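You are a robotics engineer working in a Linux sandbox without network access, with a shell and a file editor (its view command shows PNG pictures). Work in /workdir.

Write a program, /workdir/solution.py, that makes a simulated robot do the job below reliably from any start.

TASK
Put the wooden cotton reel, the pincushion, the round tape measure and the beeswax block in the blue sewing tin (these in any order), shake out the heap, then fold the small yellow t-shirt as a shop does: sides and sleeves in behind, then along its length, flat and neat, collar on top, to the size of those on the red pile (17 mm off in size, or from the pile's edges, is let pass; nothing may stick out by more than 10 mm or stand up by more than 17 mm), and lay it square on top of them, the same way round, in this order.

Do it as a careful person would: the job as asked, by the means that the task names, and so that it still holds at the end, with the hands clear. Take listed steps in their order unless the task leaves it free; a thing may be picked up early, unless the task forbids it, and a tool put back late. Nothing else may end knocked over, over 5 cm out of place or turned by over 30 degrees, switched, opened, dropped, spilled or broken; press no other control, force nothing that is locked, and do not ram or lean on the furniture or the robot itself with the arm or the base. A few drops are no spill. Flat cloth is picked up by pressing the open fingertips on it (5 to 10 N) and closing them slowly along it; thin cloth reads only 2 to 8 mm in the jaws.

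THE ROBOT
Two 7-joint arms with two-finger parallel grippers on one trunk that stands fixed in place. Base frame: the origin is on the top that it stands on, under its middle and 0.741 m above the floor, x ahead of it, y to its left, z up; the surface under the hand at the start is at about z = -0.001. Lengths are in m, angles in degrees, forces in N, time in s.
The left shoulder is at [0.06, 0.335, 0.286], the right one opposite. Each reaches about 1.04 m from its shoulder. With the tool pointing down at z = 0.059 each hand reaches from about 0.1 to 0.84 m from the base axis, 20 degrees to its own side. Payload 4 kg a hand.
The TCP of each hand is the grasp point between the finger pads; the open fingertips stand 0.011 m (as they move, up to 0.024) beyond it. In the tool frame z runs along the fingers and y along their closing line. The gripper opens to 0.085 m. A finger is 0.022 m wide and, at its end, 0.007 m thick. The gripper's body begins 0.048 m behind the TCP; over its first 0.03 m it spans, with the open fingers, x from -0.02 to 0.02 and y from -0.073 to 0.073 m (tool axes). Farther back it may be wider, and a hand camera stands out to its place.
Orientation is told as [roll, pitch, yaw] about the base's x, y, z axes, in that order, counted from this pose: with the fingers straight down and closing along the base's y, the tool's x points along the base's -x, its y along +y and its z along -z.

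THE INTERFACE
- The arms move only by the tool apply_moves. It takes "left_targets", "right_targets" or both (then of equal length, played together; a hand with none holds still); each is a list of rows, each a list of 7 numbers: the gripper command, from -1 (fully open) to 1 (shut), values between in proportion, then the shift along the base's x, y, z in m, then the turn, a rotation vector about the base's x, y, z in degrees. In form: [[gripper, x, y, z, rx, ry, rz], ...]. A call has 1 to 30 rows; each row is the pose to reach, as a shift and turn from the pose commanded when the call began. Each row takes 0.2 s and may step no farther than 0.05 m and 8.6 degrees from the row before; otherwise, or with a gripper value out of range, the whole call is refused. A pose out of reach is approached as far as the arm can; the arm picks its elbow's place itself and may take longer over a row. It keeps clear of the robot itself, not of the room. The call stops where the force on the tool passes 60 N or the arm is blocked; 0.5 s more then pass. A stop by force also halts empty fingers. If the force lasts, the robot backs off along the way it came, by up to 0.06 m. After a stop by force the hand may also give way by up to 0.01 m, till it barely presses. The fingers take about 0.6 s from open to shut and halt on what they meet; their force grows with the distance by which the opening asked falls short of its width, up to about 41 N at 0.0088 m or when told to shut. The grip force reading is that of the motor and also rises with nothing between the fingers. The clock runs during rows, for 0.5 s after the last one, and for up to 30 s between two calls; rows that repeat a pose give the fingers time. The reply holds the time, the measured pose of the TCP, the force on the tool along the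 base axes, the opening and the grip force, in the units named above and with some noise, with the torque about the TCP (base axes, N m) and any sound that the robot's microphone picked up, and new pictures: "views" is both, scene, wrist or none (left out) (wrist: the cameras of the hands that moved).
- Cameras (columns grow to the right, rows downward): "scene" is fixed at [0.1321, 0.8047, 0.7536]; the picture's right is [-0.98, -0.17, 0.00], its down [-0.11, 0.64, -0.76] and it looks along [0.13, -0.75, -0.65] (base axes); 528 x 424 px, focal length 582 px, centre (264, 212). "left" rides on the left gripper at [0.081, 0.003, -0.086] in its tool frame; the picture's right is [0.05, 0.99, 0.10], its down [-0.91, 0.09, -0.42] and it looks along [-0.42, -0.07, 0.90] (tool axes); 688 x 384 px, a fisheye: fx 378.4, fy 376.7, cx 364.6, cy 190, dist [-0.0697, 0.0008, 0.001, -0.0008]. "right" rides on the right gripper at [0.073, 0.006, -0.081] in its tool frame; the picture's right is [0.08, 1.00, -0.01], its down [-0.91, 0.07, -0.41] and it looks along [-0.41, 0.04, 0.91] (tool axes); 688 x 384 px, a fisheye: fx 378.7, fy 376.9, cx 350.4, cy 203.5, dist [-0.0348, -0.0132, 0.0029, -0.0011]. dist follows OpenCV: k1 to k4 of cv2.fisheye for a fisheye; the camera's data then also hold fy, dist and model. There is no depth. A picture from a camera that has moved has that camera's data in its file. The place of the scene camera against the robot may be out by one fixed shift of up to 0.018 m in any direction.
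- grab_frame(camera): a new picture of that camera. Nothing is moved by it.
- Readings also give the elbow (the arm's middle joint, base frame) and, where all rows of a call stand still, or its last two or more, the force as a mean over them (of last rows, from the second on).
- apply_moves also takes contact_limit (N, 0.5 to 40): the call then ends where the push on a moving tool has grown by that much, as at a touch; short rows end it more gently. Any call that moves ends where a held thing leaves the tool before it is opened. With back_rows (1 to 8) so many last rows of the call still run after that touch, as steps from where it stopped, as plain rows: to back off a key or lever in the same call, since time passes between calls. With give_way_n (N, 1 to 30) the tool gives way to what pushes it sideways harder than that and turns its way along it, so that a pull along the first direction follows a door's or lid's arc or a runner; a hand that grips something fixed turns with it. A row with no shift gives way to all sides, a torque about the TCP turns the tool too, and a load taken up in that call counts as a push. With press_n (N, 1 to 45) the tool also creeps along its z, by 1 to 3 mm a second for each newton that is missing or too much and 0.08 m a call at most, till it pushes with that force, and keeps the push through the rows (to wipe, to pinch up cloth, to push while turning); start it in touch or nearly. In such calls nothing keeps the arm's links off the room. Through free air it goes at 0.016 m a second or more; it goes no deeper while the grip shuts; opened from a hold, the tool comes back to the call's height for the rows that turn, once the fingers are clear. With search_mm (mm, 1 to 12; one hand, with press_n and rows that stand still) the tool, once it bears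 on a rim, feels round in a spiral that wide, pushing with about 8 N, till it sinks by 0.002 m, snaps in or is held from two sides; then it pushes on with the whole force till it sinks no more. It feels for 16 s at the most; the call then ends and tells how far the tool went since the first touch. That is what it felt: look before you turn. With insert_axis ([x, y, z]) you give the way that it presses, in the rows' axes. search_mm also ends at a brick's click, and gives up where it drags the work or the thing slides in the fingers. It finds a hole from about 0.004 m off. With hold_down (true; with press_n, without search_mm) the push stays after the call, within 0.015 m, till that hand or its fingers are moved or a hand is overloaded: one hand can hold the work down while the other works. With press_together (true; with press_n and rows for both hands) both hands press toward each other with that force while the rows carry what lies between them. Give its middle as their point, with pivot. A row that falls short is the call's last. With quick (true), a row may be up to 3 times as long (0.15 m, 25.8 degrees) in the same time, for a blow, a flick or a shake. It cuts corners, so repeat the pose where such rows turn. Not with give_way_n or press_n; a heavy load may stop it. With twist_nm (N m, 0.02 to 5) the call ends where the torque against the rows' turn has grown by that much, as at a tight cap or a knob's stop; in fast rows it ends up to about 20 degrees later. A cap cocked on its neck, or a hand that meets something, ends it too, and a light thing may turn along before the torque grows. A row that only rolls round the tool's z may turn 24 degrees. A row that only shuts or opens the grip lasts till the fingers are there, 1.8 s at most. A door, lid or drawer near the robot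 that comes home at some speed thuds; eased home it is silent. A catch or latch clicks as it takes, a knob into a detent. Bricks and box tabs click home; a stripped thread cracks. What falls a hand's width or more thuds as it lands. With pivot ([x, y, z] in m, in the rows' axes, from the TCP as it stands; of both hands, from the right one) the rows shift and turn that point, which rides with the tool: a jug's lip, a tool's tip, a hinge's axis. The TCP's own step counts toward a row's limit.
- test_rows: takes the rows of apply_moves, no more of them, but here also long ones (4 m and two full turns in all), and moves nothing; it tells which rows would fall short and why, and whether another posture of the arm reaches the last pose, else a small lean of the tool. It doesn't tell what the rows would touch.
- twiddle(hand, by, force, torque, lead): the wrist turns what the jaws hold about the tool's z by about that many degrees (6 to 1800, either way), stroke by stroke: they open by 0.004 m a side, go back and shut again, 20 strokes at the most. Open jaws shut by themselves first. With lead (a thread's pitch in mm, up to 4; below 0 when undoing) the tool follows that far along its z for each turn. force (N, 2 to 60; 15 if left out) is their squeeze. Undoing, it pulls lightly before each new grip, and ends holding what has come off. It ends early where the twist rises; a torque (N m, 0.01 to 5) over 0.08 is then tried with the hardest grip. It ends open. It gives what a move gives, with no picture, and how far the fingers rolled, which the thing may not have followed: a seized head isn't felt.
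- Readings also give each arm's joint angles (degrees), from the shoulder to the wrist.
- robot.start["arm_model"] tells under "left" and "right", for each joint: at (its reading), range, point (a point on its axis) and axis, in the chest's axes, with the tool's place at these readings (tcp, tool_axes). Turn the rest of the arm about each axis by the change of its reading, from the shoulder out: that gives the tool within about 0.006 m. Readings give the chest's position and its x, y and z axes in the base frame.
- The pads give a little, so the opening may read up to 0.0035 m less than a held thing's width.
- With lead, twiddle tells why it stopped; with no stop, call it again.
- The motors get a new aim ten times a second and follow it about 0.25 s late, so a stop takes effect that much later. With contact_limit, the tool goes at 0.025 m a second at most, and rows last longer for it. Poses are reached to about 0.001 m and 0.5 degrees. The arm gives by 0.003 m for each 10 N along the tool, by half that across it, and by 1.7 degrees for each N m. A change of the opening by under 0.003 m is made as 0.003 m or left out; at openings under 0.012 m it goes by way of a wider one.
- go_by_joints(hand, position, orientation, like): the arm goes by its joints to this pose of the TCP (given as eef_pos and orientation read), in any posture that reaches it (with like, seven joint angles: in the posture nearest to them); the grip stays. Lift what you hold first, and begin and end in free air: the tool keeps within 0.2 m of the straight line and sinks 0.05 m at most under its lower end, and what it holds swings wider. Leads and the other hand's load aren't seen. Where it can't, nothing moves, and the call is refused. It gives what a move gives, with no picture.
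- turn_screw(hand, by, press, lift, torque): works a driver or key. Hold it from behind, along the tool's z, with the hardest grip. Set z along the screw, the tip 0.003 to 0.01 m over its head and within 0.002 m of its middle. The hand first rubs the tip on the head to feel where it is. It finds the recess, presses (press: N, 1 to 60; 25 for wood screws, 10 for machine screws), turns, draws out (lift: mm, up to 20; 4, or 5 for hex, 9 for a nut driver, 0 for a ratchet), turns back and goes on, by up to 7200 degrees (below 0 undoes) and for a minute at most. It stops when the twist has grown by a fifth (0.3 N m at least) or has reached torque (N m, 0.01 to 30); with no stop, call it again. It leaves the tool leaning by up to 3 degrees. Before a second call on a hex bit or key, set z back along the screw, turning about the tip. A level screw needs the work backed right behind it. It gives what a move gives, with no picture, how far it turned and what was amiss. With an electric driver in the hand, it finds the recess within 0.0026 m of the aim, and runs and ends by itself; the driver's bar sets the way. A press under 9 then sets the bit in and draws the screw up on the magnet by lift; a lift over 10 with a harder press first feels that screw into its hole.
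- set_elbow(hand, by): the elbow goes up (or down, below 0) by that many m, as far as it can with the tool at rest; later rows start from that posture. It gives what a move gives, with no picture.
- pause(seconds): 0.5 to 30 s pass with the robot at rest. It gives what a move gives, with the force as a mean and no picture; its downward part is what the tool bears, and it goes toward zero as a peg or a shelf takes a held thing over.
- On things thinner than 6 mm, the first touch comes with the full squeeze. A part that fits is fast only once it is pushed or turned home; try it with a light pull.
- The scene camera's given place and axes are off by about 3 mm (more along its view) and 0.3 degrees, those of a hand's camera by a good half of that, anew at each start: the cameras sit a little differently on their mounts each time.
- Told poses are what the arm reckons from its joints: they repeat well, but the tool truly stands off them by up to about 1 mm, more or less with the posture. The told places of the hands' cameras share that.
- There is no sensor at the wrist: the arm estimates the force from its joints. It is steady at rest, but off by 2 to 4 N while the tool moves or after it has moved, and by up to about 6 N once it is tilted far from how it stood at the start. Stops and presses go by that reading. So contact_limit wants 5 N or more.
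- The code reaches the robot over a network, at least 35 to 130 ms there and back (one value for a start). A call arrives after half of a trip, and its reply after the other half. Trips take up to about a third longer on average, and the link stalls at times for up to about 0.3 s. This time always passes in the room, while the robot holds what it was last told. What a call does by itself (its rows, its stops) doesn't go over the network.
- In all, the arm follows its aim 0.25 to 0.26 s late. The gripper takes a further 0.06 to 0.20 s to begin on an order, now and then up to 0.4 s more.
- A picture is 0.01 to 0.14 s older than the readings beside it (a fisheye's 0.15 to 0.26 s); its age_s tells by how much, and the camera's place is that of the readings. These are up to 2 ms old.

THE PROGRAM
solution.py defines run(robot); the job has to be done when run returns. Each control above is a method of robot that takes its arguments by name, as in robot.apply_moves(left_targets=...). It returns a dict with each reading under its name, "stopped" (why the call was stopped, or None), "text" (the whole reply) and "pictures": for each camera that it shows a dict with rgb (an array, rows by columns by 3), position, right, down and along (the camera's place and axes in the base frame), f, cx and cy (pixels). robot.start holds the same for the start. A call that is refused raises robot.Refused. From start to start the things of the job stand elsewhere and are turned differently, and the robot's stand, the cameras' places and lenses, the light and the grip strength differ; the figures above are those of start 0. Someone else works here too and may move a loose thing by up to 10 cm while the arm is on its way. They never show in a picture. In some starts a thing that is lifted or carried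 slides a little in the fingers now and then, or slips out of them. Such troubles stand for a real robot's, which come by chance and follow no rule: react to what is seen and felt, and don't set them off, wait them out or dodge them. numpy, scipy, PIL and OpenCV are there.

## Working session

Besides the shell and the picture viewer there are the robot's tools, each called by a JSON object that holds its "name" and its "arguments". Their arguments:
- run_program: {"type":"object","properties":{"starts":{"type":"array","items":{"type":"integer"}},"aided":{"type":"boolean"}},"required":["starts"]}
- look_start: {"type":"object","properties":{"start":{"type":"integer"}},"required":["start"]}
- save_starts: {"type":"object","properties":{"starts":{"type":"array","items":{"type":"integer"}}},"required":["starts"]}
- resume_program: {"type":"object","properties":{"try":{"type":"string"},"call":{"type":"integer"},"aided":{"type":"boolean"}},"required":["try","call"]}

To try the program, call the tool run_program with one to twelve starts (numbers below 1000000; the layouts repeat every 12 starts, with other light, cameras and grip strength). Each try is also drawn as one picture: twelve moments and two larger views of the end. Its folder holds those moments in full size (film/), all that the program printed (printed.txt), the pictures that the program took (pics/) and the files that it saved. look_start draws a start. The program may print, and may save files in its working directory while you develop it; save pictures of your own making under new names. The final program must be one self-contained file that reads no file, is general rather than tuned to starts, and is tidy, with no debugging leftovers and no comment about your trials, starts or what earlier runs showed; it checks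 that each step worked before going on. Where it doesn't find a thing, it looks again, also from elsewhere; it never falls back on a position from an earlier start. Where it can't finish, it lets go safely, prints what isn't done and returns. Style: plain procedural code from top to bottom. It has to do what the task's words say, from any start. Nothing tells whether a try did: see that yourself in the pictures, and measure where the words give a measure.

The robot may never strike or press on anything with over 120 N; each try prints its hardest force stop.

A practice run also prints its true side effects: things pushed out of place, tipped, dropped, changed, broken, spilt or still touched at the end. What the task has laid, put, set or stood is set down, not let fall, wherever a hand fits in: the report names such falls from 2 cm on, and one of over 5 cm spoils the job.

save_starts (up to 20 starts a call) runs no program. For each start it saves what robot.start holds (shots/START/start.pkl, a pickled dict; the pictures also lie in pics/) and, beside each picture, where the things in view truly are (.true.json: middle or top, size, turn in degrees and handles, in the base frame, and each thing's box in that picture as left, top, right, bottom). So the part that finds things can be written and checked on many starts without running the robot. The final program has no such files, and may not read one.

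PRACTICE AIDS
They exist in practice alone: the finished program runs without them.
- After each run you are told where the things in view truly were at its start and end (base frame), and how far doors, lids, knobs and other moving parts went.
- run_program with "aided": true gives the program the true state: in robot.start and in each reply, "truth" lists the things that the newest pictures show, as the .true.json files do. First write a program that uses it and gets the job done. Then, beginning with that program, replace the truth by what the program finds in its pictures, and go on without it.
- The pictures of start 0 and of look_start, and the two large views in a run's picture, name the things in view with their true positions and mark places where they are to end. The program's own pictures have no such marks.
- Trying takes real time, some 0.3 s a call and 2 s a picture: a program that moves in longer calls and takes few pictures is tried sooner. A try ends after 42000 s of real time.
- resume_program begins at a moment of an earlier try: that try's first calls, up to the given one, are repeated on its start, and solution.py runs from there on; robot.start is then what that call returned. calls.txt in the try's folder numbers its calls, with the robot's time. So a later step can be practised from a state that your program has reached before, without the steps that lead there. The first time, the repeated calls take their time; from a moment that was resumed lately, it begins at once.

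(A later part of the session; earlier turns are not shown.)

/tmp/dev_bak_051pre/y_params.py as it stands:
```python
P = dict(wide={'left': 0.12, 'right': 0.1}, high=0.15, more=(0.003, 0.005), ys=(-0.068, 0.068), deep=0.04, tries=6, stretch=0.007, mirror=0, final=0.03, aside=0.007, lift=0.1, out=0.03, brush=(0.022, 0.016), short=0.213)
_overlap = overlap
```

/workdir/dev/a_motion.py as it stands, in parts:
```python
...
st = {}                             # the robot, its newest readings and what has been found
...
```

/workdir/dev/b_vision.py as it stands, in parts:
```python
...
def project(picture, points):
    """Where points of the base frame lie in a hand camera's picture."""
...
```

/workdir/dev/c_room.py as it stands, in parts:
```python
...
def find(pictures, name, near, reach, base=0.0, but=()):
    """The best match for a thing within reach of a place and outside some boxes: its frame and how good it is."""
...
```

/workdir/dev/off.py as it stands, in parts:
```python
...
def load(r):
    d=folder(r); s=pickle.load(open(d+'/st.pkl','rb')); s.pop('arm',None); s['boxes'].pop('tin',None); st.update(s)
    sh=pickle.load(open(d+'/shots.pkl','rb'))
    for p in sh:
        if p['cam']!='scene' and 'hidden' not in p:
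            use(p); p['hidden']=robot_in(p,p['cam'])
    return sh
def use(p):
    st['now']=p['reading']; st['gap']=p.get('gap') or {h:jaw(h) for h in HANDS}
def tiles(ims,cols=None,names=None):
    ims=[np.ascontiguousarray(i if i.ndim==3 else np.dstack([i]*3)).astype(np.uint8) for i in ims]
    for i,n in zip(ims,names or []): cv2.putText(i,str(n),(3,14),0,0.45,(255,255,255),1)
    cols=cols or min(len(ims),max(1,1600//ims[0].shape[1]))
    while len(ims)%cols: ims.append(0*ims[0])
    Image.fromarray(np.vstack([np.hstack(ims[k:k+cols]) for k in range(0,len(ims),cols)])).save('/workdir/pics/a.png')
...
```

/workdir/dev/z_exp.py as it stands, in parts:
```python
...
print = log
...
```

View /workdir/pics/a.png

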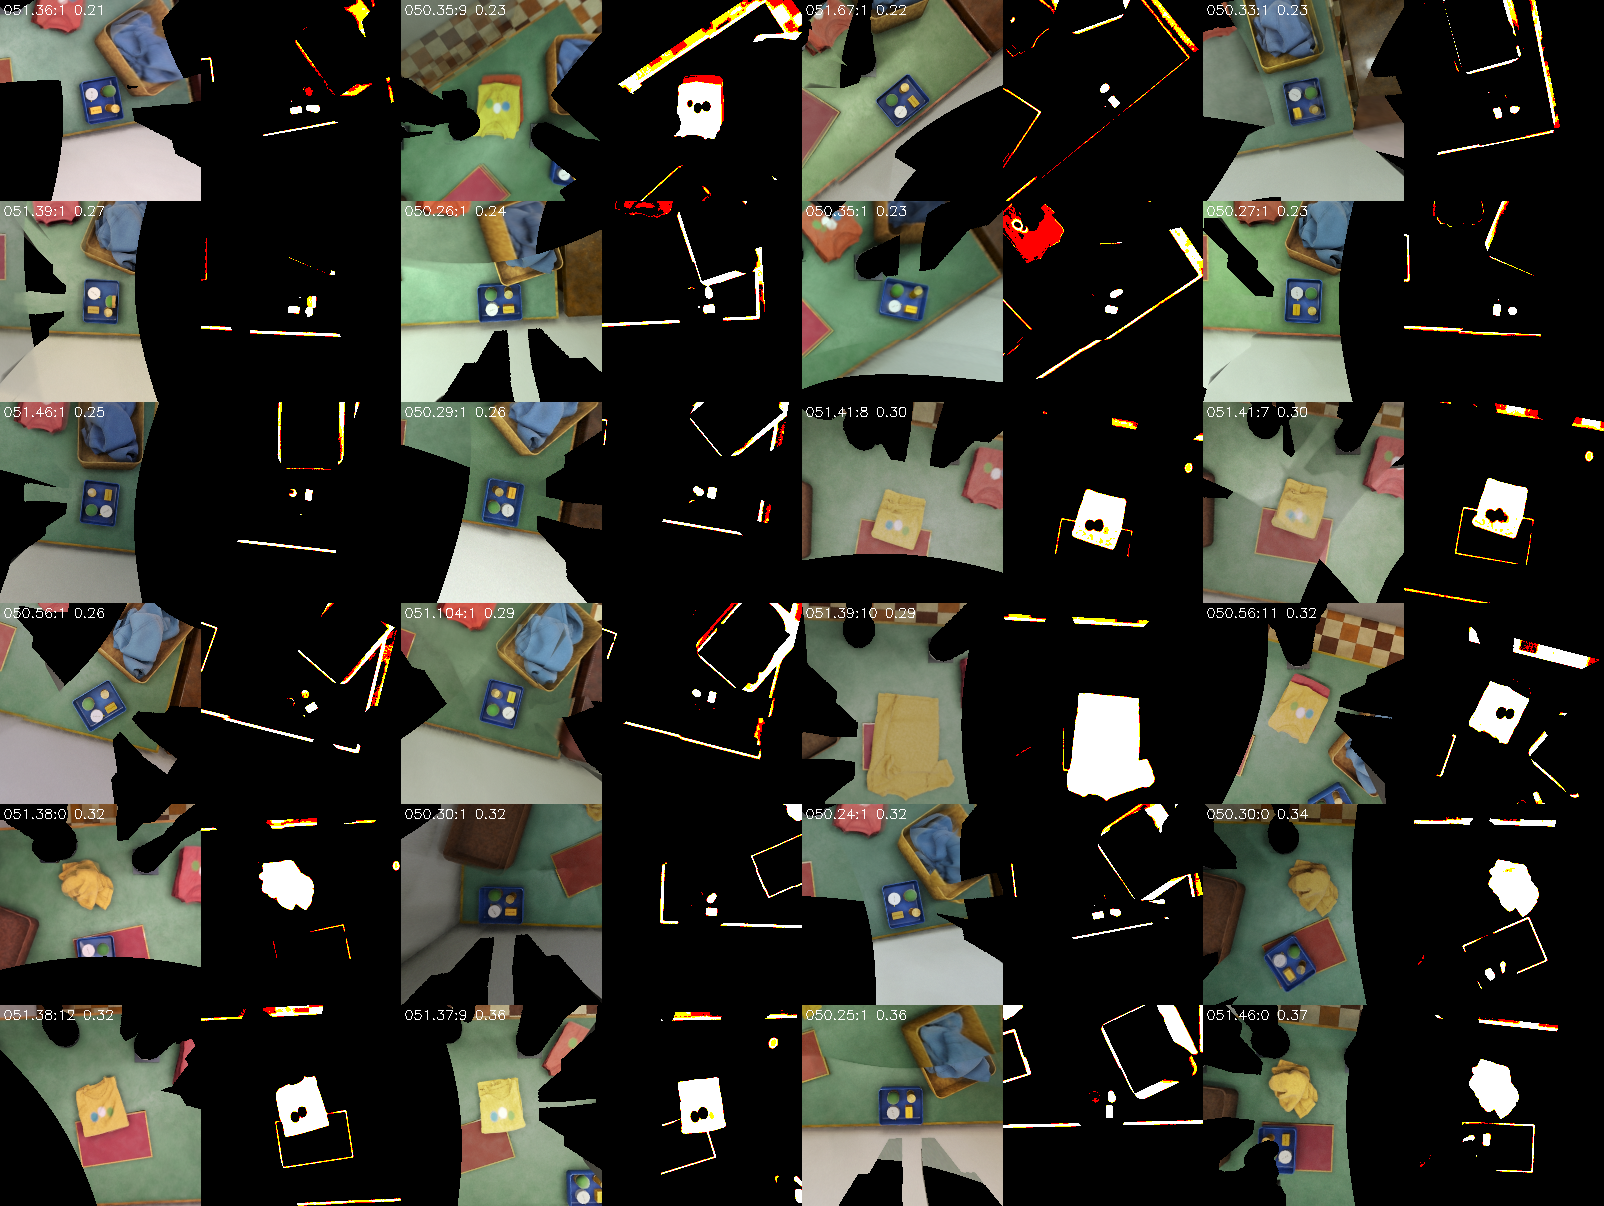

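```bash
cd /workdir; sed -n 40,100p runs/051_start39/out.txt | grep -v "snap#" | cut -c1-170; python3 - <<'E'
exec(open('/workdir/dev/off.py').read())
sh=load('051.39'); ims=[];names=[]; st['tin']=st['tin home']
for p in sh:
    if 50<p['call']<100:
        use(p); tt={t['name']:t for t in p['truth']}
        if 'pincushion' not in tt: continue
        t=tt['pincushion']; f,s=find([p],'pincushion',np.array(t['centre']),0.012,0.015)
        print(p['call'],t['centre'],t.get('tilt'),round(float(s),2),f)
        c=project(p,t['centre']).astype(int); im=cv2.getRectSubPix(p['rgb'],(130,130),tuple(map(float,c))); ims.append(cv2.resize(im,None,fx=2,fy=2,interpolation=cv2.INTER_CUBIC)); names.append(f"{p['call']} {s:.2f}")
tiles(ims,6,names)
E
```

```text
[35] apply 4s t 86.3 +3.6 | l [0.433 0.071 0.063] lean 0 gap 0.0488 F [1.2, -1.2, 1.2] q [44, 36, 13, 103, -11, 43, 65]
[36] apply 2s t 88.7 +2.4 | l [0.433 0.072 0.016] lean 0 gap 0.0488 F [-0.7, -0.4, 1.1] q [42, 40, 11, 105, -13, 36, 66]
[37] apply 1s t 89.7 +1.0 | l [0.433 0.072 0.016] lean 0 gap 0.0643 F [0.1, 0.1, 1.3] q [42, 40, 11, 105, -13, 36, 66]
[38] apply 1s t 91.2 +1.5 | l [0.433 0.072 0.157] lean 0 gap 0.0643 F [0.4, -1.3, -0.4] q [45, 27, 15, 97, -8, 57, 62]
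[39] go_by 1s t 93.2 +2.0 | r [ 0.293 -0.066  0.214] lean 13 gap 0.0851 F [-0.1, 1.8, -2.5] q [53, 8, -9, 113, 17, 57, -23]
[40] go_by 1s t 95.0 +1.8 | r [0.294 0.11  0.312] lean 34 gap 0.0851 F [1.8, -0.2, -2.6] q [77, 10, -2, 101, 34, 52, -2]
[43] go_by 4s t 100.6 +5.6 cpu 2.2 | r [0.313 0.117 0.35 ] lean 25 gap 0.0851 F [-0.2, 2.0, -1.4] q [68, 11, -2, 88, 17, 62, 48]
[45] go_by 4s t 106.2 +5.6 | l [0.406 0.276 0.439] lean 22 gap 0.0643 F [0.8, -0.6, 0.0] q [-2, -10, 1, 91, -12, 80, -32]
[47] go_by 5s t 113.3 +7.1 | r [0.26  0.091 0.423] lean 15 gap 0.0851 F [1.3, 2.3, -0.7] q [76, 20, 1, 58, 15, 100, -74]
## see_things call 48 [0.406 0.215 8.041 0.514 0.201 0.    0.434 0.072 0.    0.467 0.279 0.   ]
[49] go_by 2s t 115.7 +2.4 | r [-0.018  0.113  0.298] lean 0 gap 0.0851 F [-0.1, 2.5, 0.7] q [98, 19, -2, 80, 1, 80, -75]
[50] go_by 4s t 121.7 +6.0 | l [0.514 0.201 0.161] lean 0 gap 0.0643 F [0.1, -1.1, 1.8] q [15, 29, -1, 92, 0, 59, 73]
[52] apply 1s t 122.9 +1.2 | l [0.515 0.202 0.076] lean 0 gap 0.0464 F [-0.7, -1.2, 1.0] q [15, 36, -1, 98, 1, 47, 73]
[53] apply 2s t 125.8 +2.9 | l [0.514 0.201 0.016] lean 0 gap 0.0464 F [-0.3, -1.0, 0.8] q [15, 42, -2, 101, 2, 37, 72]
[54] apply 1s t 127.0 +1.2 | l [0.514 0.201 0.016] lean 0 gap 0.0317 F [-0.6, -0.9, 0.9] q [15, 42, -2, 101, 2, 37, 72]
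[55] apply 2s t 128.9 +1.9 | l [0.499 0.134 0.068] lean 0 gap 0.0317 F [-0.1, 0.6, 1.1] q [24, 37, -1, 97, 1, 46, 65]
[56] apply 3s t 131.4 +2.5 | l [0.499 0.135 0.019] lean 0 gap 0.0317 F [-0.3, -0.4, 0.5] q [23, 42, -1, 99, 1, 39, 65]
[57] apply 1s t 132.4 +1.0 | l [0.499 0.135 0.02 ] lean 0 gap 0.0464 F [-0.3, -0.8, 0.4] q [23, 42, -1, 99, 1, 39, 65]
[58] apply 1s t 134.5 +2.1 | l [0.499 0.134 0.159] lean 0 gap 0.0464 F [-0.4, -1.8, 0.3] q [24, 30, 0, 90, 0, 60, 65]
[59] go_by 2s t 137.5 +3.0 | r [0.248 0.156 0.285] lean 44 gap 0.0851 F [0.3, 2.2, -1.3] q [94, 31, 0, 82, 44, 80, -112]
[62] go_by 2s t 141.6 +4.1 cpu 1.7 | l [0.326 0.119 0.428] lean 15 gap 0.0464 F [0.1, -1.2, -1.0] q [26, -5, -3, 87, -10, 88, 66]
[64] go_by 1s t 143.4 +1.8 | r [0.197 0.183 0.319] lean 24 gap 0.0851 F [0.4, 0.7, -2.5] q [89, 24, -1, 75, 25, 76, -100]
[66] go_by 1s t 145.7 +2.3 | r [0.253 0.137 0.318] lean 41 gap 0.0851 F [0.0, 3.1, 0.6] q [91, 20, -3, 91, 45, 72, -79]
[68] go_by 2s t 149.4 +3.7 | r [0.19  0.124 0.342] lean 31 gap 0.0851 F [0.6, 2.6, -1.8] q [94, 10, 1, 93, 31, 67, -134]
[69] go_by 1s t 150.4 +1.0 | r [0.234 0.084 0.332] lean 31 gap 0.0851 F [-0.2, 3.9, -0.3] q [88, 9, 0, 96, 32, 68, -139]
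[71] go_by 7s t 161.6 +11.2 | r [ 0.317 -0.005  0.413] lean 37 gap 0.0851 F [0.1, 2.0, -0.5] q [32, -6, 4, 101, -33, 67, 66]
[73] go_by 2s t 164.2 +2.6 cpu 0.6 | r [ 0.429 -0.047  0.416] lean 35 gap 0.0851 F [-1.3, 1.7, -3.2] q [26, 2, 8, 92, -31, 68, 43]
[75] go_by 2s t 168.0 +3.8 | r [ 0.361 -0.041  0.429] lean 31 gap 0.0851 F [2.0, 1.9, -2.7] q [30, -5, 4, 94, -23, 70, 100]
[77] go_by 5s t 176.7 +8.7 | r [ 0.329 -0.061  0.425] lean 16 gap 0.0851 F [0.9, 1.9, -1.7] q [42, -2, -8, 85, 6, 82, -55]
Trouble with filling the tin: not to be seen: pincushion
[79] go_by 2s t 179.2 +2.5 | r [0.453 0.113 0.305] lean 8 gap 0.0851 F [-0.5, 0.8, -1.0] q [48, 34, 0, 57, -1, 82, -52]
## see_things call 80 [0.404 0.216 8.041 0.498 0.136 0.    0.433 0.074 0.    0.466 0.277 0.   ]
[81] go_by 2s t 183.0 +3.8 cpu 1.8 | r [ 0.45  -0.105  0.299] lean 0 gap 0.0851 F [0.1, 3.6, -0.7] q [30, 19, 1, 80, 0, 80, -52]
[82] go_by 2s t 186.1 +3.1 | l [0.465 0.277 0.161] lean 0 gap 0.0464 F [-0.8, -0.8, 0.1] q [8, 21, 2, 104, -1, 54, 83]
[84] go_by 1s t 187.2 +1.1 | l [0.471 0.271 0.161] lean 0 gap 0.0464 F [-0.9, -0.3, 0.9] q [9, 22, 2, 103, -1, 55, 82]
[85] apply 1s t 188.1 +0.9 | l [0.471 0.272 0.075] lean 0 gap 0.0624 F [1.0, -0.3, 1.3] q [8, 30, 1, 110, -1, 40, 82]
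[86] apply 2s t 191.0 +2.9 | l [0.471 0.272 0.016] lean 0 gap 0.0621 F [0.0, -0.1, 0.6] q [8, 37, 1, 112, 0, 31, 82]
[87] apply 2s t 192.7 +1.7 | l [0.471 0.272 0.017] lean 0 gap 0.0467 F [-0.4, -0.3, -0.2] q [8, 37, 1, 112, 0, 31, 82]
[88] apply 3s t 195.4 +2.7 | l [0.428 0.133 0.068] lean 0 gap 0.0467 F [-0.9, -0.6, -0.6] q [28, 31, 0, 109, 0, 39, 61]
[89] apply 3s t 197.9 +2.5 | l [0.429 0.133 0.02 ] lean 0 gap 0.0467 F [-0.9, -0.2, 2.0] q [28, 37, 0, 111, 1, 32, 60]
[90] apply 1s t 198.9 +1.0 | l [0.429 0.133 0.019] lean 0 gap 0.0624 F [-0.9, -0.7, 0.6] q [28, 37, 0, 111, 1, 31, 60]
[91] apply 1s t 200.2 +1.3 | l [0.429 0.133 0.16 ] lean 0 gap 0.0624 F [-0.5, -0.9, -1.1] q [28, 22, 0, 103, 0, 55, 61]
[92] go_by 1s t 202.2 +2.0 | r [0.515 0.048 0.272] lean 22 gap 0.0851 F [-2.2, -0.8, -1.1] q [28, 38, 0, 59, -22, 82, -32]
51 [0.468, 0.277, 0.034] 90 0.99 [0.471 0.274 0.   ]
60 [0.468, 0.277, 0.034] 90 0.73 [0.469 0.279 0.   ]
61 [0.468, 0.277, 0.034] 90 0.72 [0.468 0.279 0.   ]
63 [0.468, 0.277, 0.034] 90 0.53 [0.461 0.266 0.   ]
65 [0.468, 0.277, 0.034] 90 0.42 [0.461 0.279 0.   ]
67 [0.468, 0.277, 0.034] 90 0.75 [0.468 0.279 0.   ]
70 [0.468, 0.277, 0.034] 90 0.7 [0.466 0.272 0.   ]
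72 [0.468, 0.277, 0.034] 90 0.82 [0.468 0.274 0.   ]
74 [0.468, 0.277, 0.034] 90 0.8 [0.468 0.274 0.   ]
76 [0.468, 0.277, 0.034] 90 0.78 [0.468 0.272 0.   ]
78 [0.468, 0.277, 0.034] 90 0.72 [0.467 0.275 0.   ]
80 [0.468, 0.277, 0.034] 90 1.01 [0.466 0.274 0.   ]
83 [0.468, 0.277, 0.034] 90 0.91 [0.47  0.269 0.   ]
93 [0.437, 0.139, 0.038] 90 0.74 [0.433 0.148 0.   ]
96 [0.437, 0.139, 0.038] 90 0.75 [0.441 0.138 0.   ]
```

View /workdir/pics/a.png

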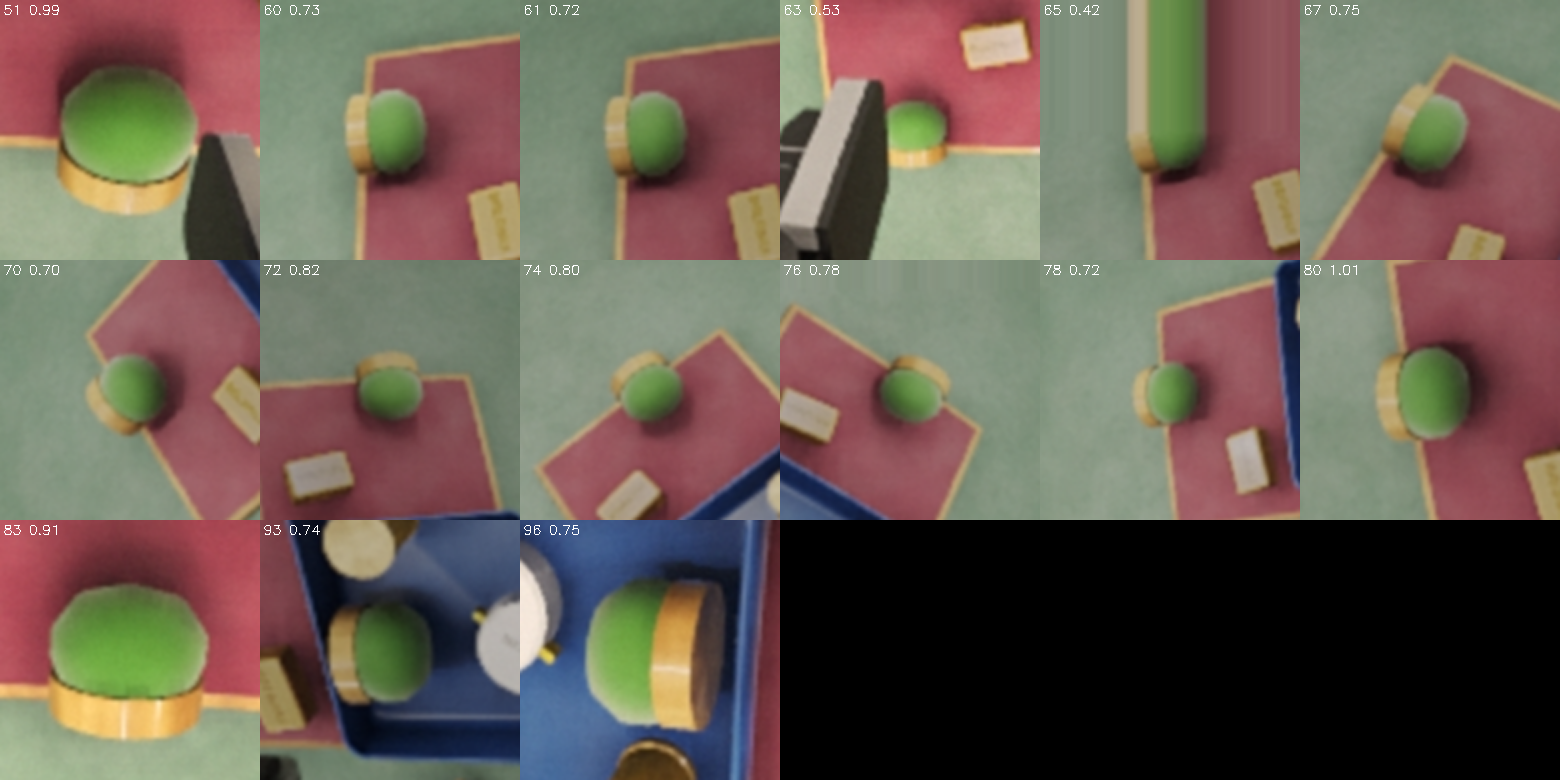

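```bash
cd /workdir; sed -n 16,34p runs/051_start39/out.txt | cut -c1-170; grep -c "held thing left" runs/0[45]*/out.txt | grep -v ":0"; grep -h -B2 "held thing left" runs/051_start39/out.txt | cut -c1-250; cat runs/051_start39/printed.txt | head
```

```text
## survey call 14 (array([ 0.708, -0.502, 87.25 ]), np.float64(-0.0011999268918934831))
[15] go_by 3s t 36.0 +4.7 | r [0.436 0.165 0.309] lean 2 gap 0.0851 F [-1.3, 2.5, -1.2] q [51, 47, -2, 31, 0, 101, 125]
[16] snap#4 right  top 0.11 open 0.21 own [[0.209, 0.006, 0.0], [0.208, 0.08, 0.0], [0.321, 0.125, 0.0], [0.13, 0.04, 0.0]] neck [0.246, 0.17, 0.004]
## see_things call 16 [0.407 0.215 8.041 0.515 0.201 0.    0.408 0.273 0.    0.518 0.264 0.   ]
[17] go_by 3s t 40.9 +4.9 cpu 1.9 | r [0.06  0.12  0.299] lean 0 gap 0.0851 F [2.3, 3.3, 0.3] q [88, 19, -2, 80, 1, 81, 124]
[18] go_by 5s t 48.4 +7.5 | l [0.518 0.264 0.161] lean 0 gap 0.02 F [-0.7, -0.7, 0.7] q [9, 27, 1, 94, 0, 58, 81]
[19] snap#5 left  top 0.11 open 0.21 own [[0.209, 0.006, 0.0], [0.208, 0.08, 0.0], [0.321, 0.125, 0.0], [0.13, 0.04, 0.0]] neck [0.246, 0.17, 0.004]
[20] apply 1s t 50.1 +1.7 | l [0.515 0.264 0.076] lean 0 gap 0.0624 F [-0.6, -0.5, -0.5] q [8, 35, 0, 100, 0, 45, 82]
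[21] apply 2s t 53.0 +2.9 | l [0.516 0.265 0.015] lean 0 gap 0.0624 F [-0.7, -1.2, 1.4] q [8, 41, 0, 103, 0, 36, 81]
[22] apply 2s t 54.7 +1.7 | l [0.516 0.265 0.016] lean 0 gap 0.048 F [-0.5, -1.1, 1.4] q [8, 41, 0, 103, 0, 36, 81]
[23] apply 3s t 56.9 +2.2 | l [0.45  0.162 0.068] lean 0 gap 0.0115 F [-0.7, -0.7, -0.2] q [24, 32, 1, 108, 0, 40, 66]
    !! stopped in row 10 (left hand): the held thing left the tool; the commanded pose is now the measured one
[24] apply 1s t 58.3 +1.4 | l [0.45  0.162 0.068] lean 0 gap 0.0624 F [-0.4, -0.7, -0.2] q [24, 32, 1, 108, 0, 40, 66]
[25] apply 1s t 59.8 +1.5 | l [0.45  0.162 0.209] lean 0 gap 0.0624 F [-0.3, -0.3, 0.8] q [23, 20, 0, 96, 0, 64, 66]
[26] go_by 6s t 68.8 +9.0 | r [0.407 0.004 0.31 ] lean 29 gap 0.0851 F [-0.6, 3.1, -1.8] q [42, 4, 6, 105, -16, 45, -37]
[27] snap#6 right  top 0.11 open 0.21 own [[0.209, 0.006, 0.0], [0.208, 0.08, 0.0], [0.321, 0.125, 0.0], [0.13, 0.04, 0.0]] neck [0.246, 0.17, 0.004]
## see_things call 27 [0.405 0.217 8.041 0.513 0.204 0.    0.406 0.274 0.    0.468 0.275 0.   ]
[28] go_by 2s t 72.3 +3.5 cpu 1.7 | r [ 0.302 -0.19   0.168] lean 0 gap 0.0851 F [-0.1, 4.3, 0.3] q [30, 5, 0, 125, 0, 50, -37]
[29] go_by 2s t 76.1 +3.8 | l [0.407 0.275 0.157] lean 0 gap 0.0624 F [0.4, -1.1, 1.2] q [8, 15, -1, 115, 1, 50, 125]
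runs/040_start11/out.txt:1
runs/040_start7/out.txt:1
runs/041_start1/out.txt:1
runs/042_start10/out.txt:2
runs/043_start15/out.txt:1
runs/043_start22/out.txt:1
runs/050_start25/out.txt:2
runs/051_start36/out.txt:2
runs/051_start39/out.txt:2
runs/051_start52/out.txt:1
runs/051_start67/out.txt:1
[22] apply 2s t 54.7 +1.7 | l [0.516 0.265 0.016] lean 0 gap 0.048 F [-0.5, -1.1, 1.4] q [8, 41, 0, 103, 0, 36, 81]
[23] apply 3s t 56.9 +2.2 | l [0.45  0.162 0.068] lean 0 gap 0.0115 F [-0.7, -0.7, -0.2] q [24, 32, 1, 108, 0, 40, 66]
    !! stopped in row 10 (left hand): the held thing left the tool; the commanded pose is now the measured one
--
[290] apply 26s t 774.9 +3.0 | l [0.632 0.2   0.002] lean 8 gap 0.0067 F [3.1, 0.5, 7.6] q [9, 54, 1, 76, -11, 50, -84] | r [0.622 0.069 0.004] lean 1 gap 0.0077 F [3.8, 1.3, 6.7] q [36, 68, 3, 42, -3, 70, -131]
[291] apply 12s t 776.1 +1.2 | l [0.594 0.211 0.079] lean 8 gap 0.004 F [0.9, 0.1, -1.0] q [8, 44, 2, 82, -11, 56, -85] | r [0.58  0.068 0.076] lean 1 gap 0.0 F [-0.7, 2.1, -2.6] q [38, 58, 4, 49, -4, 73, -132]
    !! stopped in row 4 (right hand): the held thing left the tool; the commanded pose is now the measured one
```

```bash
cd /workdir && wc -l dev/*.py && cat dev/y_params.py && cat dev/e_main.py && cat dev/b.sh && cat dev/g_job.py
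```

```text
   536 dev/a_motion.py
    18 dev/ac.py
    12 dev/at.py
   207 dev/b_vision.py
   140 dev/c_room.py
    15 dev/chk.py
    18 dev/collect.py
    14 dev/crop.py
   141 dev/d_things.py
    16 dev/e.py
   296 dev/e_cloth.py
    23 dev/e_dry.py
    13 dev/e_lamp.py
    16 dev/e_main.py
     4 dev/ed.py
     9 dev/embed.py
   296 dev/f_pile.py
    34 dev/fake.py
    20 dev/fe.py
    20 dev/fitik.py
   197 dev/g_job.py
    11 dev/gaps.py
    40 dev/geo.py
    22 dev/kin.py
    12 dev/lay.py
   101 dev/lib0.py
    19 dev/ln.py
    25 dev/maps.py
    24 dev/maps0.py
    22 dev/maps1.py
    17 dev/mk.py
    10 dev/mosaic.py
    39 dev/off.py
    18 dev/out.py
    14 dev/pk.py
    15 dev/plot.py
    31 dev/pre.py
     8 dev/raw.py
    29 dev/res.py
    27 dev/sc.py
    15 dev/sf.py
    19 dev/sheet.py
    26 dev/sl.py
    23 dev/st.py
    12 dev/strip.py
    39 dev/tab.py
    33 dev/top.py
    13 dev/tr.py
     9 dev/v.py
     2 dev/y_params.py
    56 dev/z_dev.py
    50 dev/z_exp.py
  2826 total
P = dict(tries=6, final=0.03, short=0.213)
_overlap = overlap
def main():
    st['table_z'] = -0.004; st['left undone'] = []
    variants()
    try: job()
    finally: finish_measure()
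def variants():
    n = which()[0]; P.update(tries=6, final=0.0125, short=0.3 if n % 2 else 0.214); log('## variant', P, which())
traced('survey', lambda r: (st['table'], st['table_z'])); traced('fill_tin'); traced('see_pile', lambda r: st['pile']); traced('choose_place', lambda r: (into(st['table'], st['place']), st['place'][2] - st['table'][2] + 90, into(st['place'], st['across'])))
traced('move_tin', lambda r: st['tin']); traced('spread'); traced('see_packet', lambda r: (into(st['pile'], r[0]), round(wrap(r[0][2] - st['pile'][2])), np.ptp(r[1], axis=0))); traced('follow_pile', lambda r: (st['pile'], into(st['home'], st['pile']), round(st['pile'][2] - st['home'][2]))); traced('push', lambda r: (into(st['home'], st['pile']), round(st['pile'][2] - st['home'][2]))); traced('next_push', lambda r: r); traced('tug', lambda r: np.array(P['tug'])); traced('see_stack', lambda r: (into(st['pile'], r[0]), round(wrap(r[0][2] - st['pile'][2])), np.ptp(r[1], axis=0))); traced('lay_on_pile')
traced('best_landing', lambda r: (st.update(route=r['frames']), round(r['cost']), round(r['pile'][2] - st['home'][2])))
traced('see_cloth'); traced('see_things', lambda r: np.array(list(st['things'].values())).ravel())
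traced('bulge', lambda r: r); traced('smooth_out')
_stroke = stroke
def stroke(*a, **k):
    n = DEV['n']; _stroke(*a, **k)
    if n == DEV['n']: log('cost no stroke', a[1], a[2])
#!/bin/bash
cd /workdir; python3 dev/mk.py dev/a_motion.py dev/b_vision.py dev/c_room.py dev/d_things.py dev/e_cloth.py dev/f_pile.py dev/g_job.py dev/y_params.py dev/z_dev.py dev/z_exp.py dev/e_dry.py dev/e.py
export OMP_NUM_THREADS=1
[ $# -gt 0 ] && printf '%s\n' "$@" | xargs -P 2 -I{} sh -c 'python3 dev/fake.py $(echo {} | tr , " ") >/dev/null'
for s in "$@"; do f=/tmp/dry${s%%,*}/out.txt; echo -n "$s: "; grep -oE " t [0-9.]+" $f | tail -1 | tr '\n' ' '; grep -E "^cost|^[A-Za-z]*Error|^Failed|Trouble|Not done|line .* in " $f | sed 's/|.*//; s/ *File.*py", line [0-9]* *, in//' | tr '\n' ';' | cut -c1-420; echo; done


# ---------------------------------------------------------------- the job

def best_frame(frames, costs, judge, good, apart):
    """The best of some frames by their rough costs, together with what a closer look by `judge` adds."""
    tried = []
    while len(tried) < 20 and len(frames) and min(tried, default=(np.inf,))[0] > costs.min() + good + 5 * len(tried):
        frame = frames[costs.argmin()]
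        tried.append((costs.min() + judge(frame), *frame))
        different = length(frames[:, :2] - frame[:2]) + 0.002 * np.abs(frames[:, 2] - frame[2]) > apart
        frames, costs = frames[different], costs[different]
    expect(tried, 'there is no room on the table')
    return np.array(min(tried)[1:])


def reach_cost(hand, places, x, y, *outs):
    """A rough cost for a hand to pinch at a spot, best with the first of these bearings, for each of many folding places."""
    leans, outs = np.radians([0, 16, -16, 25, -25, 35, -35])[:, None, None, None], np.array(outs)[:, None]
    tips = np.c_[placed(places, np.array([(x, y)]))[:, 0], np.zeros(len(places))]
    span = length(tips + (TIP + WRIST) * (np.sin(leans) * heading(places[:, 2] + outs + 90) + np.cos(leans) * UP) - shoulder(hand))
    costs = lack(span, 0.28, 0.015) + lack(-span, -0.68, 0.012) + lack(-span, -0.712, 0.001) + 6 * leans[..., 0] ** 2
    costs += np.abs(outs - outs[0]) / 3 + lack(length(tips[:, :2] - shoulder(hand)[:2]), 0.27, 0.008)
    return costs.min((0, 1)) + lack(np.abs(beside(st['board'], BOARD, tips)), 0.048, 0.009)


def pinching_cost(places, first, second):
    """The same for both hands at two spots."""
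    return np.minimum(*(reach_cost('left', places, *a) + reach_cost('right', places, *b) for a, b in ((first, second), (second, first))))


def folding_cost(place):
    st['place'], cost = place, plan_length(shifted(place, 0.012), outline_of(filled(STRIP)))['cost']
    for side in (-1, 1):
        cost += plan_side(place, outline_of(filled(OPEN)), side, side * WIDTH / 2)['cost'] if cost < BARRED else BARRED
    return cost


def opening_cost(across):
    st['across'] = across
    return plan_shoulders(outline_of(filled(ACROSS)))['cost']


def choose_place():
    """Choose where to fold, with room for the open shirt and its edges in reach, and where to lay it across first."""
    places = np.array([shifted(st['table'], along, out, yaw - 90) for along in np.arange(0.25, TABLE[0] - 0.25, 0.015)
                       for out in np.arange(0.25, 0.5, 0.015) for yaw in range(-40, 41, 10)])
    places = places[free_room(placed(places, RIM - [0.13, 0]), but='pile').min(1) > 0]
    room = free_room(placed(places, outline_of(filled(OPEN))[::20])).min(1)
    places, room = places[room > 0], room[room > 0]
    costs = lack(room, 0.035, 0.006) + lack(free_room(placed(places, OPEN[[3, 5, 6, 8]])), 0.085, 0.012).sum(1)
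    costs += (places[:, 2] / 20) ** 2 + ((places[:, 2] + 90 - st['table'][2]) / 15) ** 2
    costs += pinching_cost(places, (0.2, 0.07, 0, 35), (0.2, -0.07, 0, -35))
    for side in (-1, 1):
        costs += pinching_cost(places, (-0.16, 0.16 * side, 90 * side, 125 * side, 170 * side), (0.11, 0.24 * side, 90 * side))
    st['place'] = best_frame(places, costs, folding_cost, 40, 0.03)
    shifts = lattice((-0.08, -0.06), (0.08, 0.06), 13)
    places = np.array([shifted(st['place'], *shift) for shift in shifts])
    costs = lack(free_room(placed(places, ACROSS)).min(1), 0.06, 0.008) + (length(shifts) / 0.03) ** 2
    st['across'] = best_frame(places, costs + pinching_cost(places, (-0.058, 0.235, 82, 57), (0.17, -0.008, 12, -13)), opening_cost, 30, 0.025)


def see_heap():
    """Search the table for the yellow shirt, and give a frame at it and its outline."""
    for frame in [st['place'], st['pile']] + [shifted(st['table'], along, 0.4) for along in (0.35, 1.1)]:
        with contextlib.suppress(Failed):
            outline = see_cloth(frame, patch(frame, (-0.3, -0.15), (0, 0.15)), 0.01)
            middle = shifted(frame, *outline.mean(0))
            if level(middle) < PILE[2] and np.abs(outline).max() < REACH - 0.01:
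                return frame, outline
            return middle, see_cloth(middle, patch(middle, (-0.15, -0.15), (0.15, 0.15)), level(middle) + 0.01)
    raise Failed('the yellow shirt is not to be seen')


def parking_cost(goal):
    """What it costs to take the tin to a place and back, and to fold while it stands there."""
    cost = 2 * plan_tin(st['tin'], goal)['cost'] + 2 * plan_tin(goal, st['tin'])['cost']
    if cost < BARRED:
        st['boxes']['tin'] = (goal, (*TIN[:2], TIN_FULL))
        cost += folding_cost(st['place'])
        del st['boxes']['tin']
    return cost


def parking_place(heap):
    """A place for the tin that is out of the way of the folding and of the way from there to the pile."""
    home = st['tin']
    goals = np.array([np.r_[shifted(st['table'], along, out)[:2], home[2] + wrap(st['table'][2] + yaw - home[2], 180)]
                      for along in np.arange(0.1, TABLE[0], 0.025) for out in np.arange(0.09, TABLE[1], 0.025) for yaw in (0, 45, 90, 135)])
    goals = goals[free_room(placed(goals, footprint(TIN))).min(1) > 0.008]
    steps = np.linspace(home, goals, 18)
    walls = placed(steps, np.array([(TIN[0] / 2, 0), (-TIN[0] / 2, 0)]))
    astray = np.linspace(walls[0], walls[-1], len(walls)) - walls
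    swept = (placed(steps, footprint(TIN))[:, :, None] + astray[:, :, :, None])[1:]
    room = np.minimum(free_room(swept), beside(*heap, swept)).min((0, 2, 3))
    frames = best_landing(shifted(st['place'], -0.13, 0, 180))['frames']
    busy = [(st['place'], (0.47, 0.52)), (st['board'], BOARD)] + [(frame, PILE) for frame in frames[::2]]
    clear = np.min([beside(*box, swept[-1, :, 0]).min(1) for box in busy], 0)
    costs = lack(room, 0.02, 0.003) + lack(clear, 0.07, 0.012) + 5 * length(goals[:, :2] - home[:2]) + np.abs(goals[:, 2] - home[2]) / 60
    spans = np.array([length(walls - shoulder(hand)[:2]) for hand in HANDS])
    costs += (lack(spans, 0.25, 0.01) + lack(-spans, -0.66, 0.005) + lack(into(st['table'], walls).min(-1), 0.1, 0.01)).max(1).min((0, 2))
    return best_frame(goals, costs, parking_cost, 30 + folding_cost(st['place']), 0.1)


def spread(frame, outline, tip):
    """Pick the shirt up by a tip, shake it out and lay it open, face down; give its frame and outline."""
    st['loose'] += 100
    take_tip(frame, outline, tip)
    st['loose'] = st['place'][2]
    take_tail()
    outline = lay_across()
    plain, mirrored = likeness(outline, ACROSS), likeness(outline, ACROSS * [1, -1])
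    st['loose'] -= 45 if max(plain, mirrored) < 0.73 else 80 * (mirrored > plain and print_shows(outline))
    expect(plain > 0.86, 'the shirt is still tangled')
    expect(not print_shows(outline), 'the shirt lies face up')
    follow(pinch(plan_shoulders(outline)))
    release()
    outline = see_cloth(st['place'], patch(st['place'], (-0.21, -0.22), (0.22, 0.22)))
    st['loose'] += -90 if print_shows(outline) else 90
    expect(not print_shows(outline), 'the shirt lies face up')
    frame, outline = lined_up(st['place'], outline)
    expect(overlap(outline, OPEN) > 0.88, 'the shirt does not lie open')
    return frame, outline


def fold(frame, outline):
    """Fold the open shirt's sides in and its collar end over; give the frame of the folded shirt."""
    xs, line = np.linspace(-0.17, 0.13, 13), -WIDTH / 2
    for side in (-1, 1):
        lead_cloth(plan_side(frame, outline, side, line))
        outline = see_cloth(frame, patch(frame, (-0.21, -0.11), (0.23, 0.17 - 0.06 * side)), 0.01)
        expect(np.abs(edge(outline, xs, side) - line).max() < 0.025, 'a side is not folded in straight')
        line = np.median(edge(outline, xs, side)) + WIDTH
    lead_cloth(plan_length(frame, outline))
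    packet, outline = see_packet(shifted(frame, -0.13, 0, 180))
    for height, short in ((0.02, P['short']), (0.014, 0.21)):
        if np.ptp(outline[:, 0]) < short:
            stroke(packet, (0.015, 0), (0.125, 0), height + level(out_of(packet, (0.06, 0))), 0.06, (90, 55, 125), rise=0.008)
            packet, outline = see_packet(packet)
    return packet


def make_room():
    """Choose where to fold and carry the tin out of the way."""
    see_pile()
    st.setdefault('home', st['pile'].copy())
    st.setdefault('tin home', st['tin'])
    choose_place()
    frame, outline = see_heap()
    move_tin(parking_place((shifted(frame, *(outline.min(0) + outline.max(0)) / 2), np.ptp(outline, axis=0))))


def put_shirt_away():
    """Shake out, fold and lay the shirt. After a mishap it is taken by its far corner on the side st['loose']."""
    frame, outline = see_heap()
    if 'loose' in st:
        tip = far_corner(frame, outline, st['loose'])
    else:
        tip = outline[(length(outline - outline.mean(0)) - 0.2 * length(outline - into(frame, st['board']))).argmax()]
        st['loose'] = st['place'][2]
    lay_on_pile(fold(*spread(frame, outline, tip)))


def put_pile_back():
    if 'home' in st and pile_miss(st['home']) > 0.04:
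        push_pile(st['home'], see_pile if st['left undone'] else see_stack)
        expect(pile_miss(st['home']) < 0.045, 'it does not get there')


def put_tin_back():
    if 'tin home' in st:
        move_tin(st['tin home'])
        fill_tin()


def attempt(what, step, times):
    """Try a step up to so many times, letting go after each mishap; False if it is left undone."""
    for _ in range(times):
        try:
            step()
            return True
        except Failed as trouble:
            print('Trouble with %s: %s' % (what, trouble))
            release()
    st['left undone'].append(what)
    return False


def job():
    steps = [('finding the things', survey, 3), ('filling the tin', fill_tin, 3), ('making room to fold', make_room, 3),
             ('folding the shirt onto the pile', put_shirt_away, P['tries'])]
    while steps and attempt(*steps.pop(0)):
        pass
    st['left undone'] += [what for what, _, _ in steps]
    attempt('putting the pile back', put_pile_back, 2)
    attempt('putting the tin back', put_tin_back, 3)
    print('Not done: ' + '; '.join(st['left undone']) if st['left undone'] else 'Done.')
```

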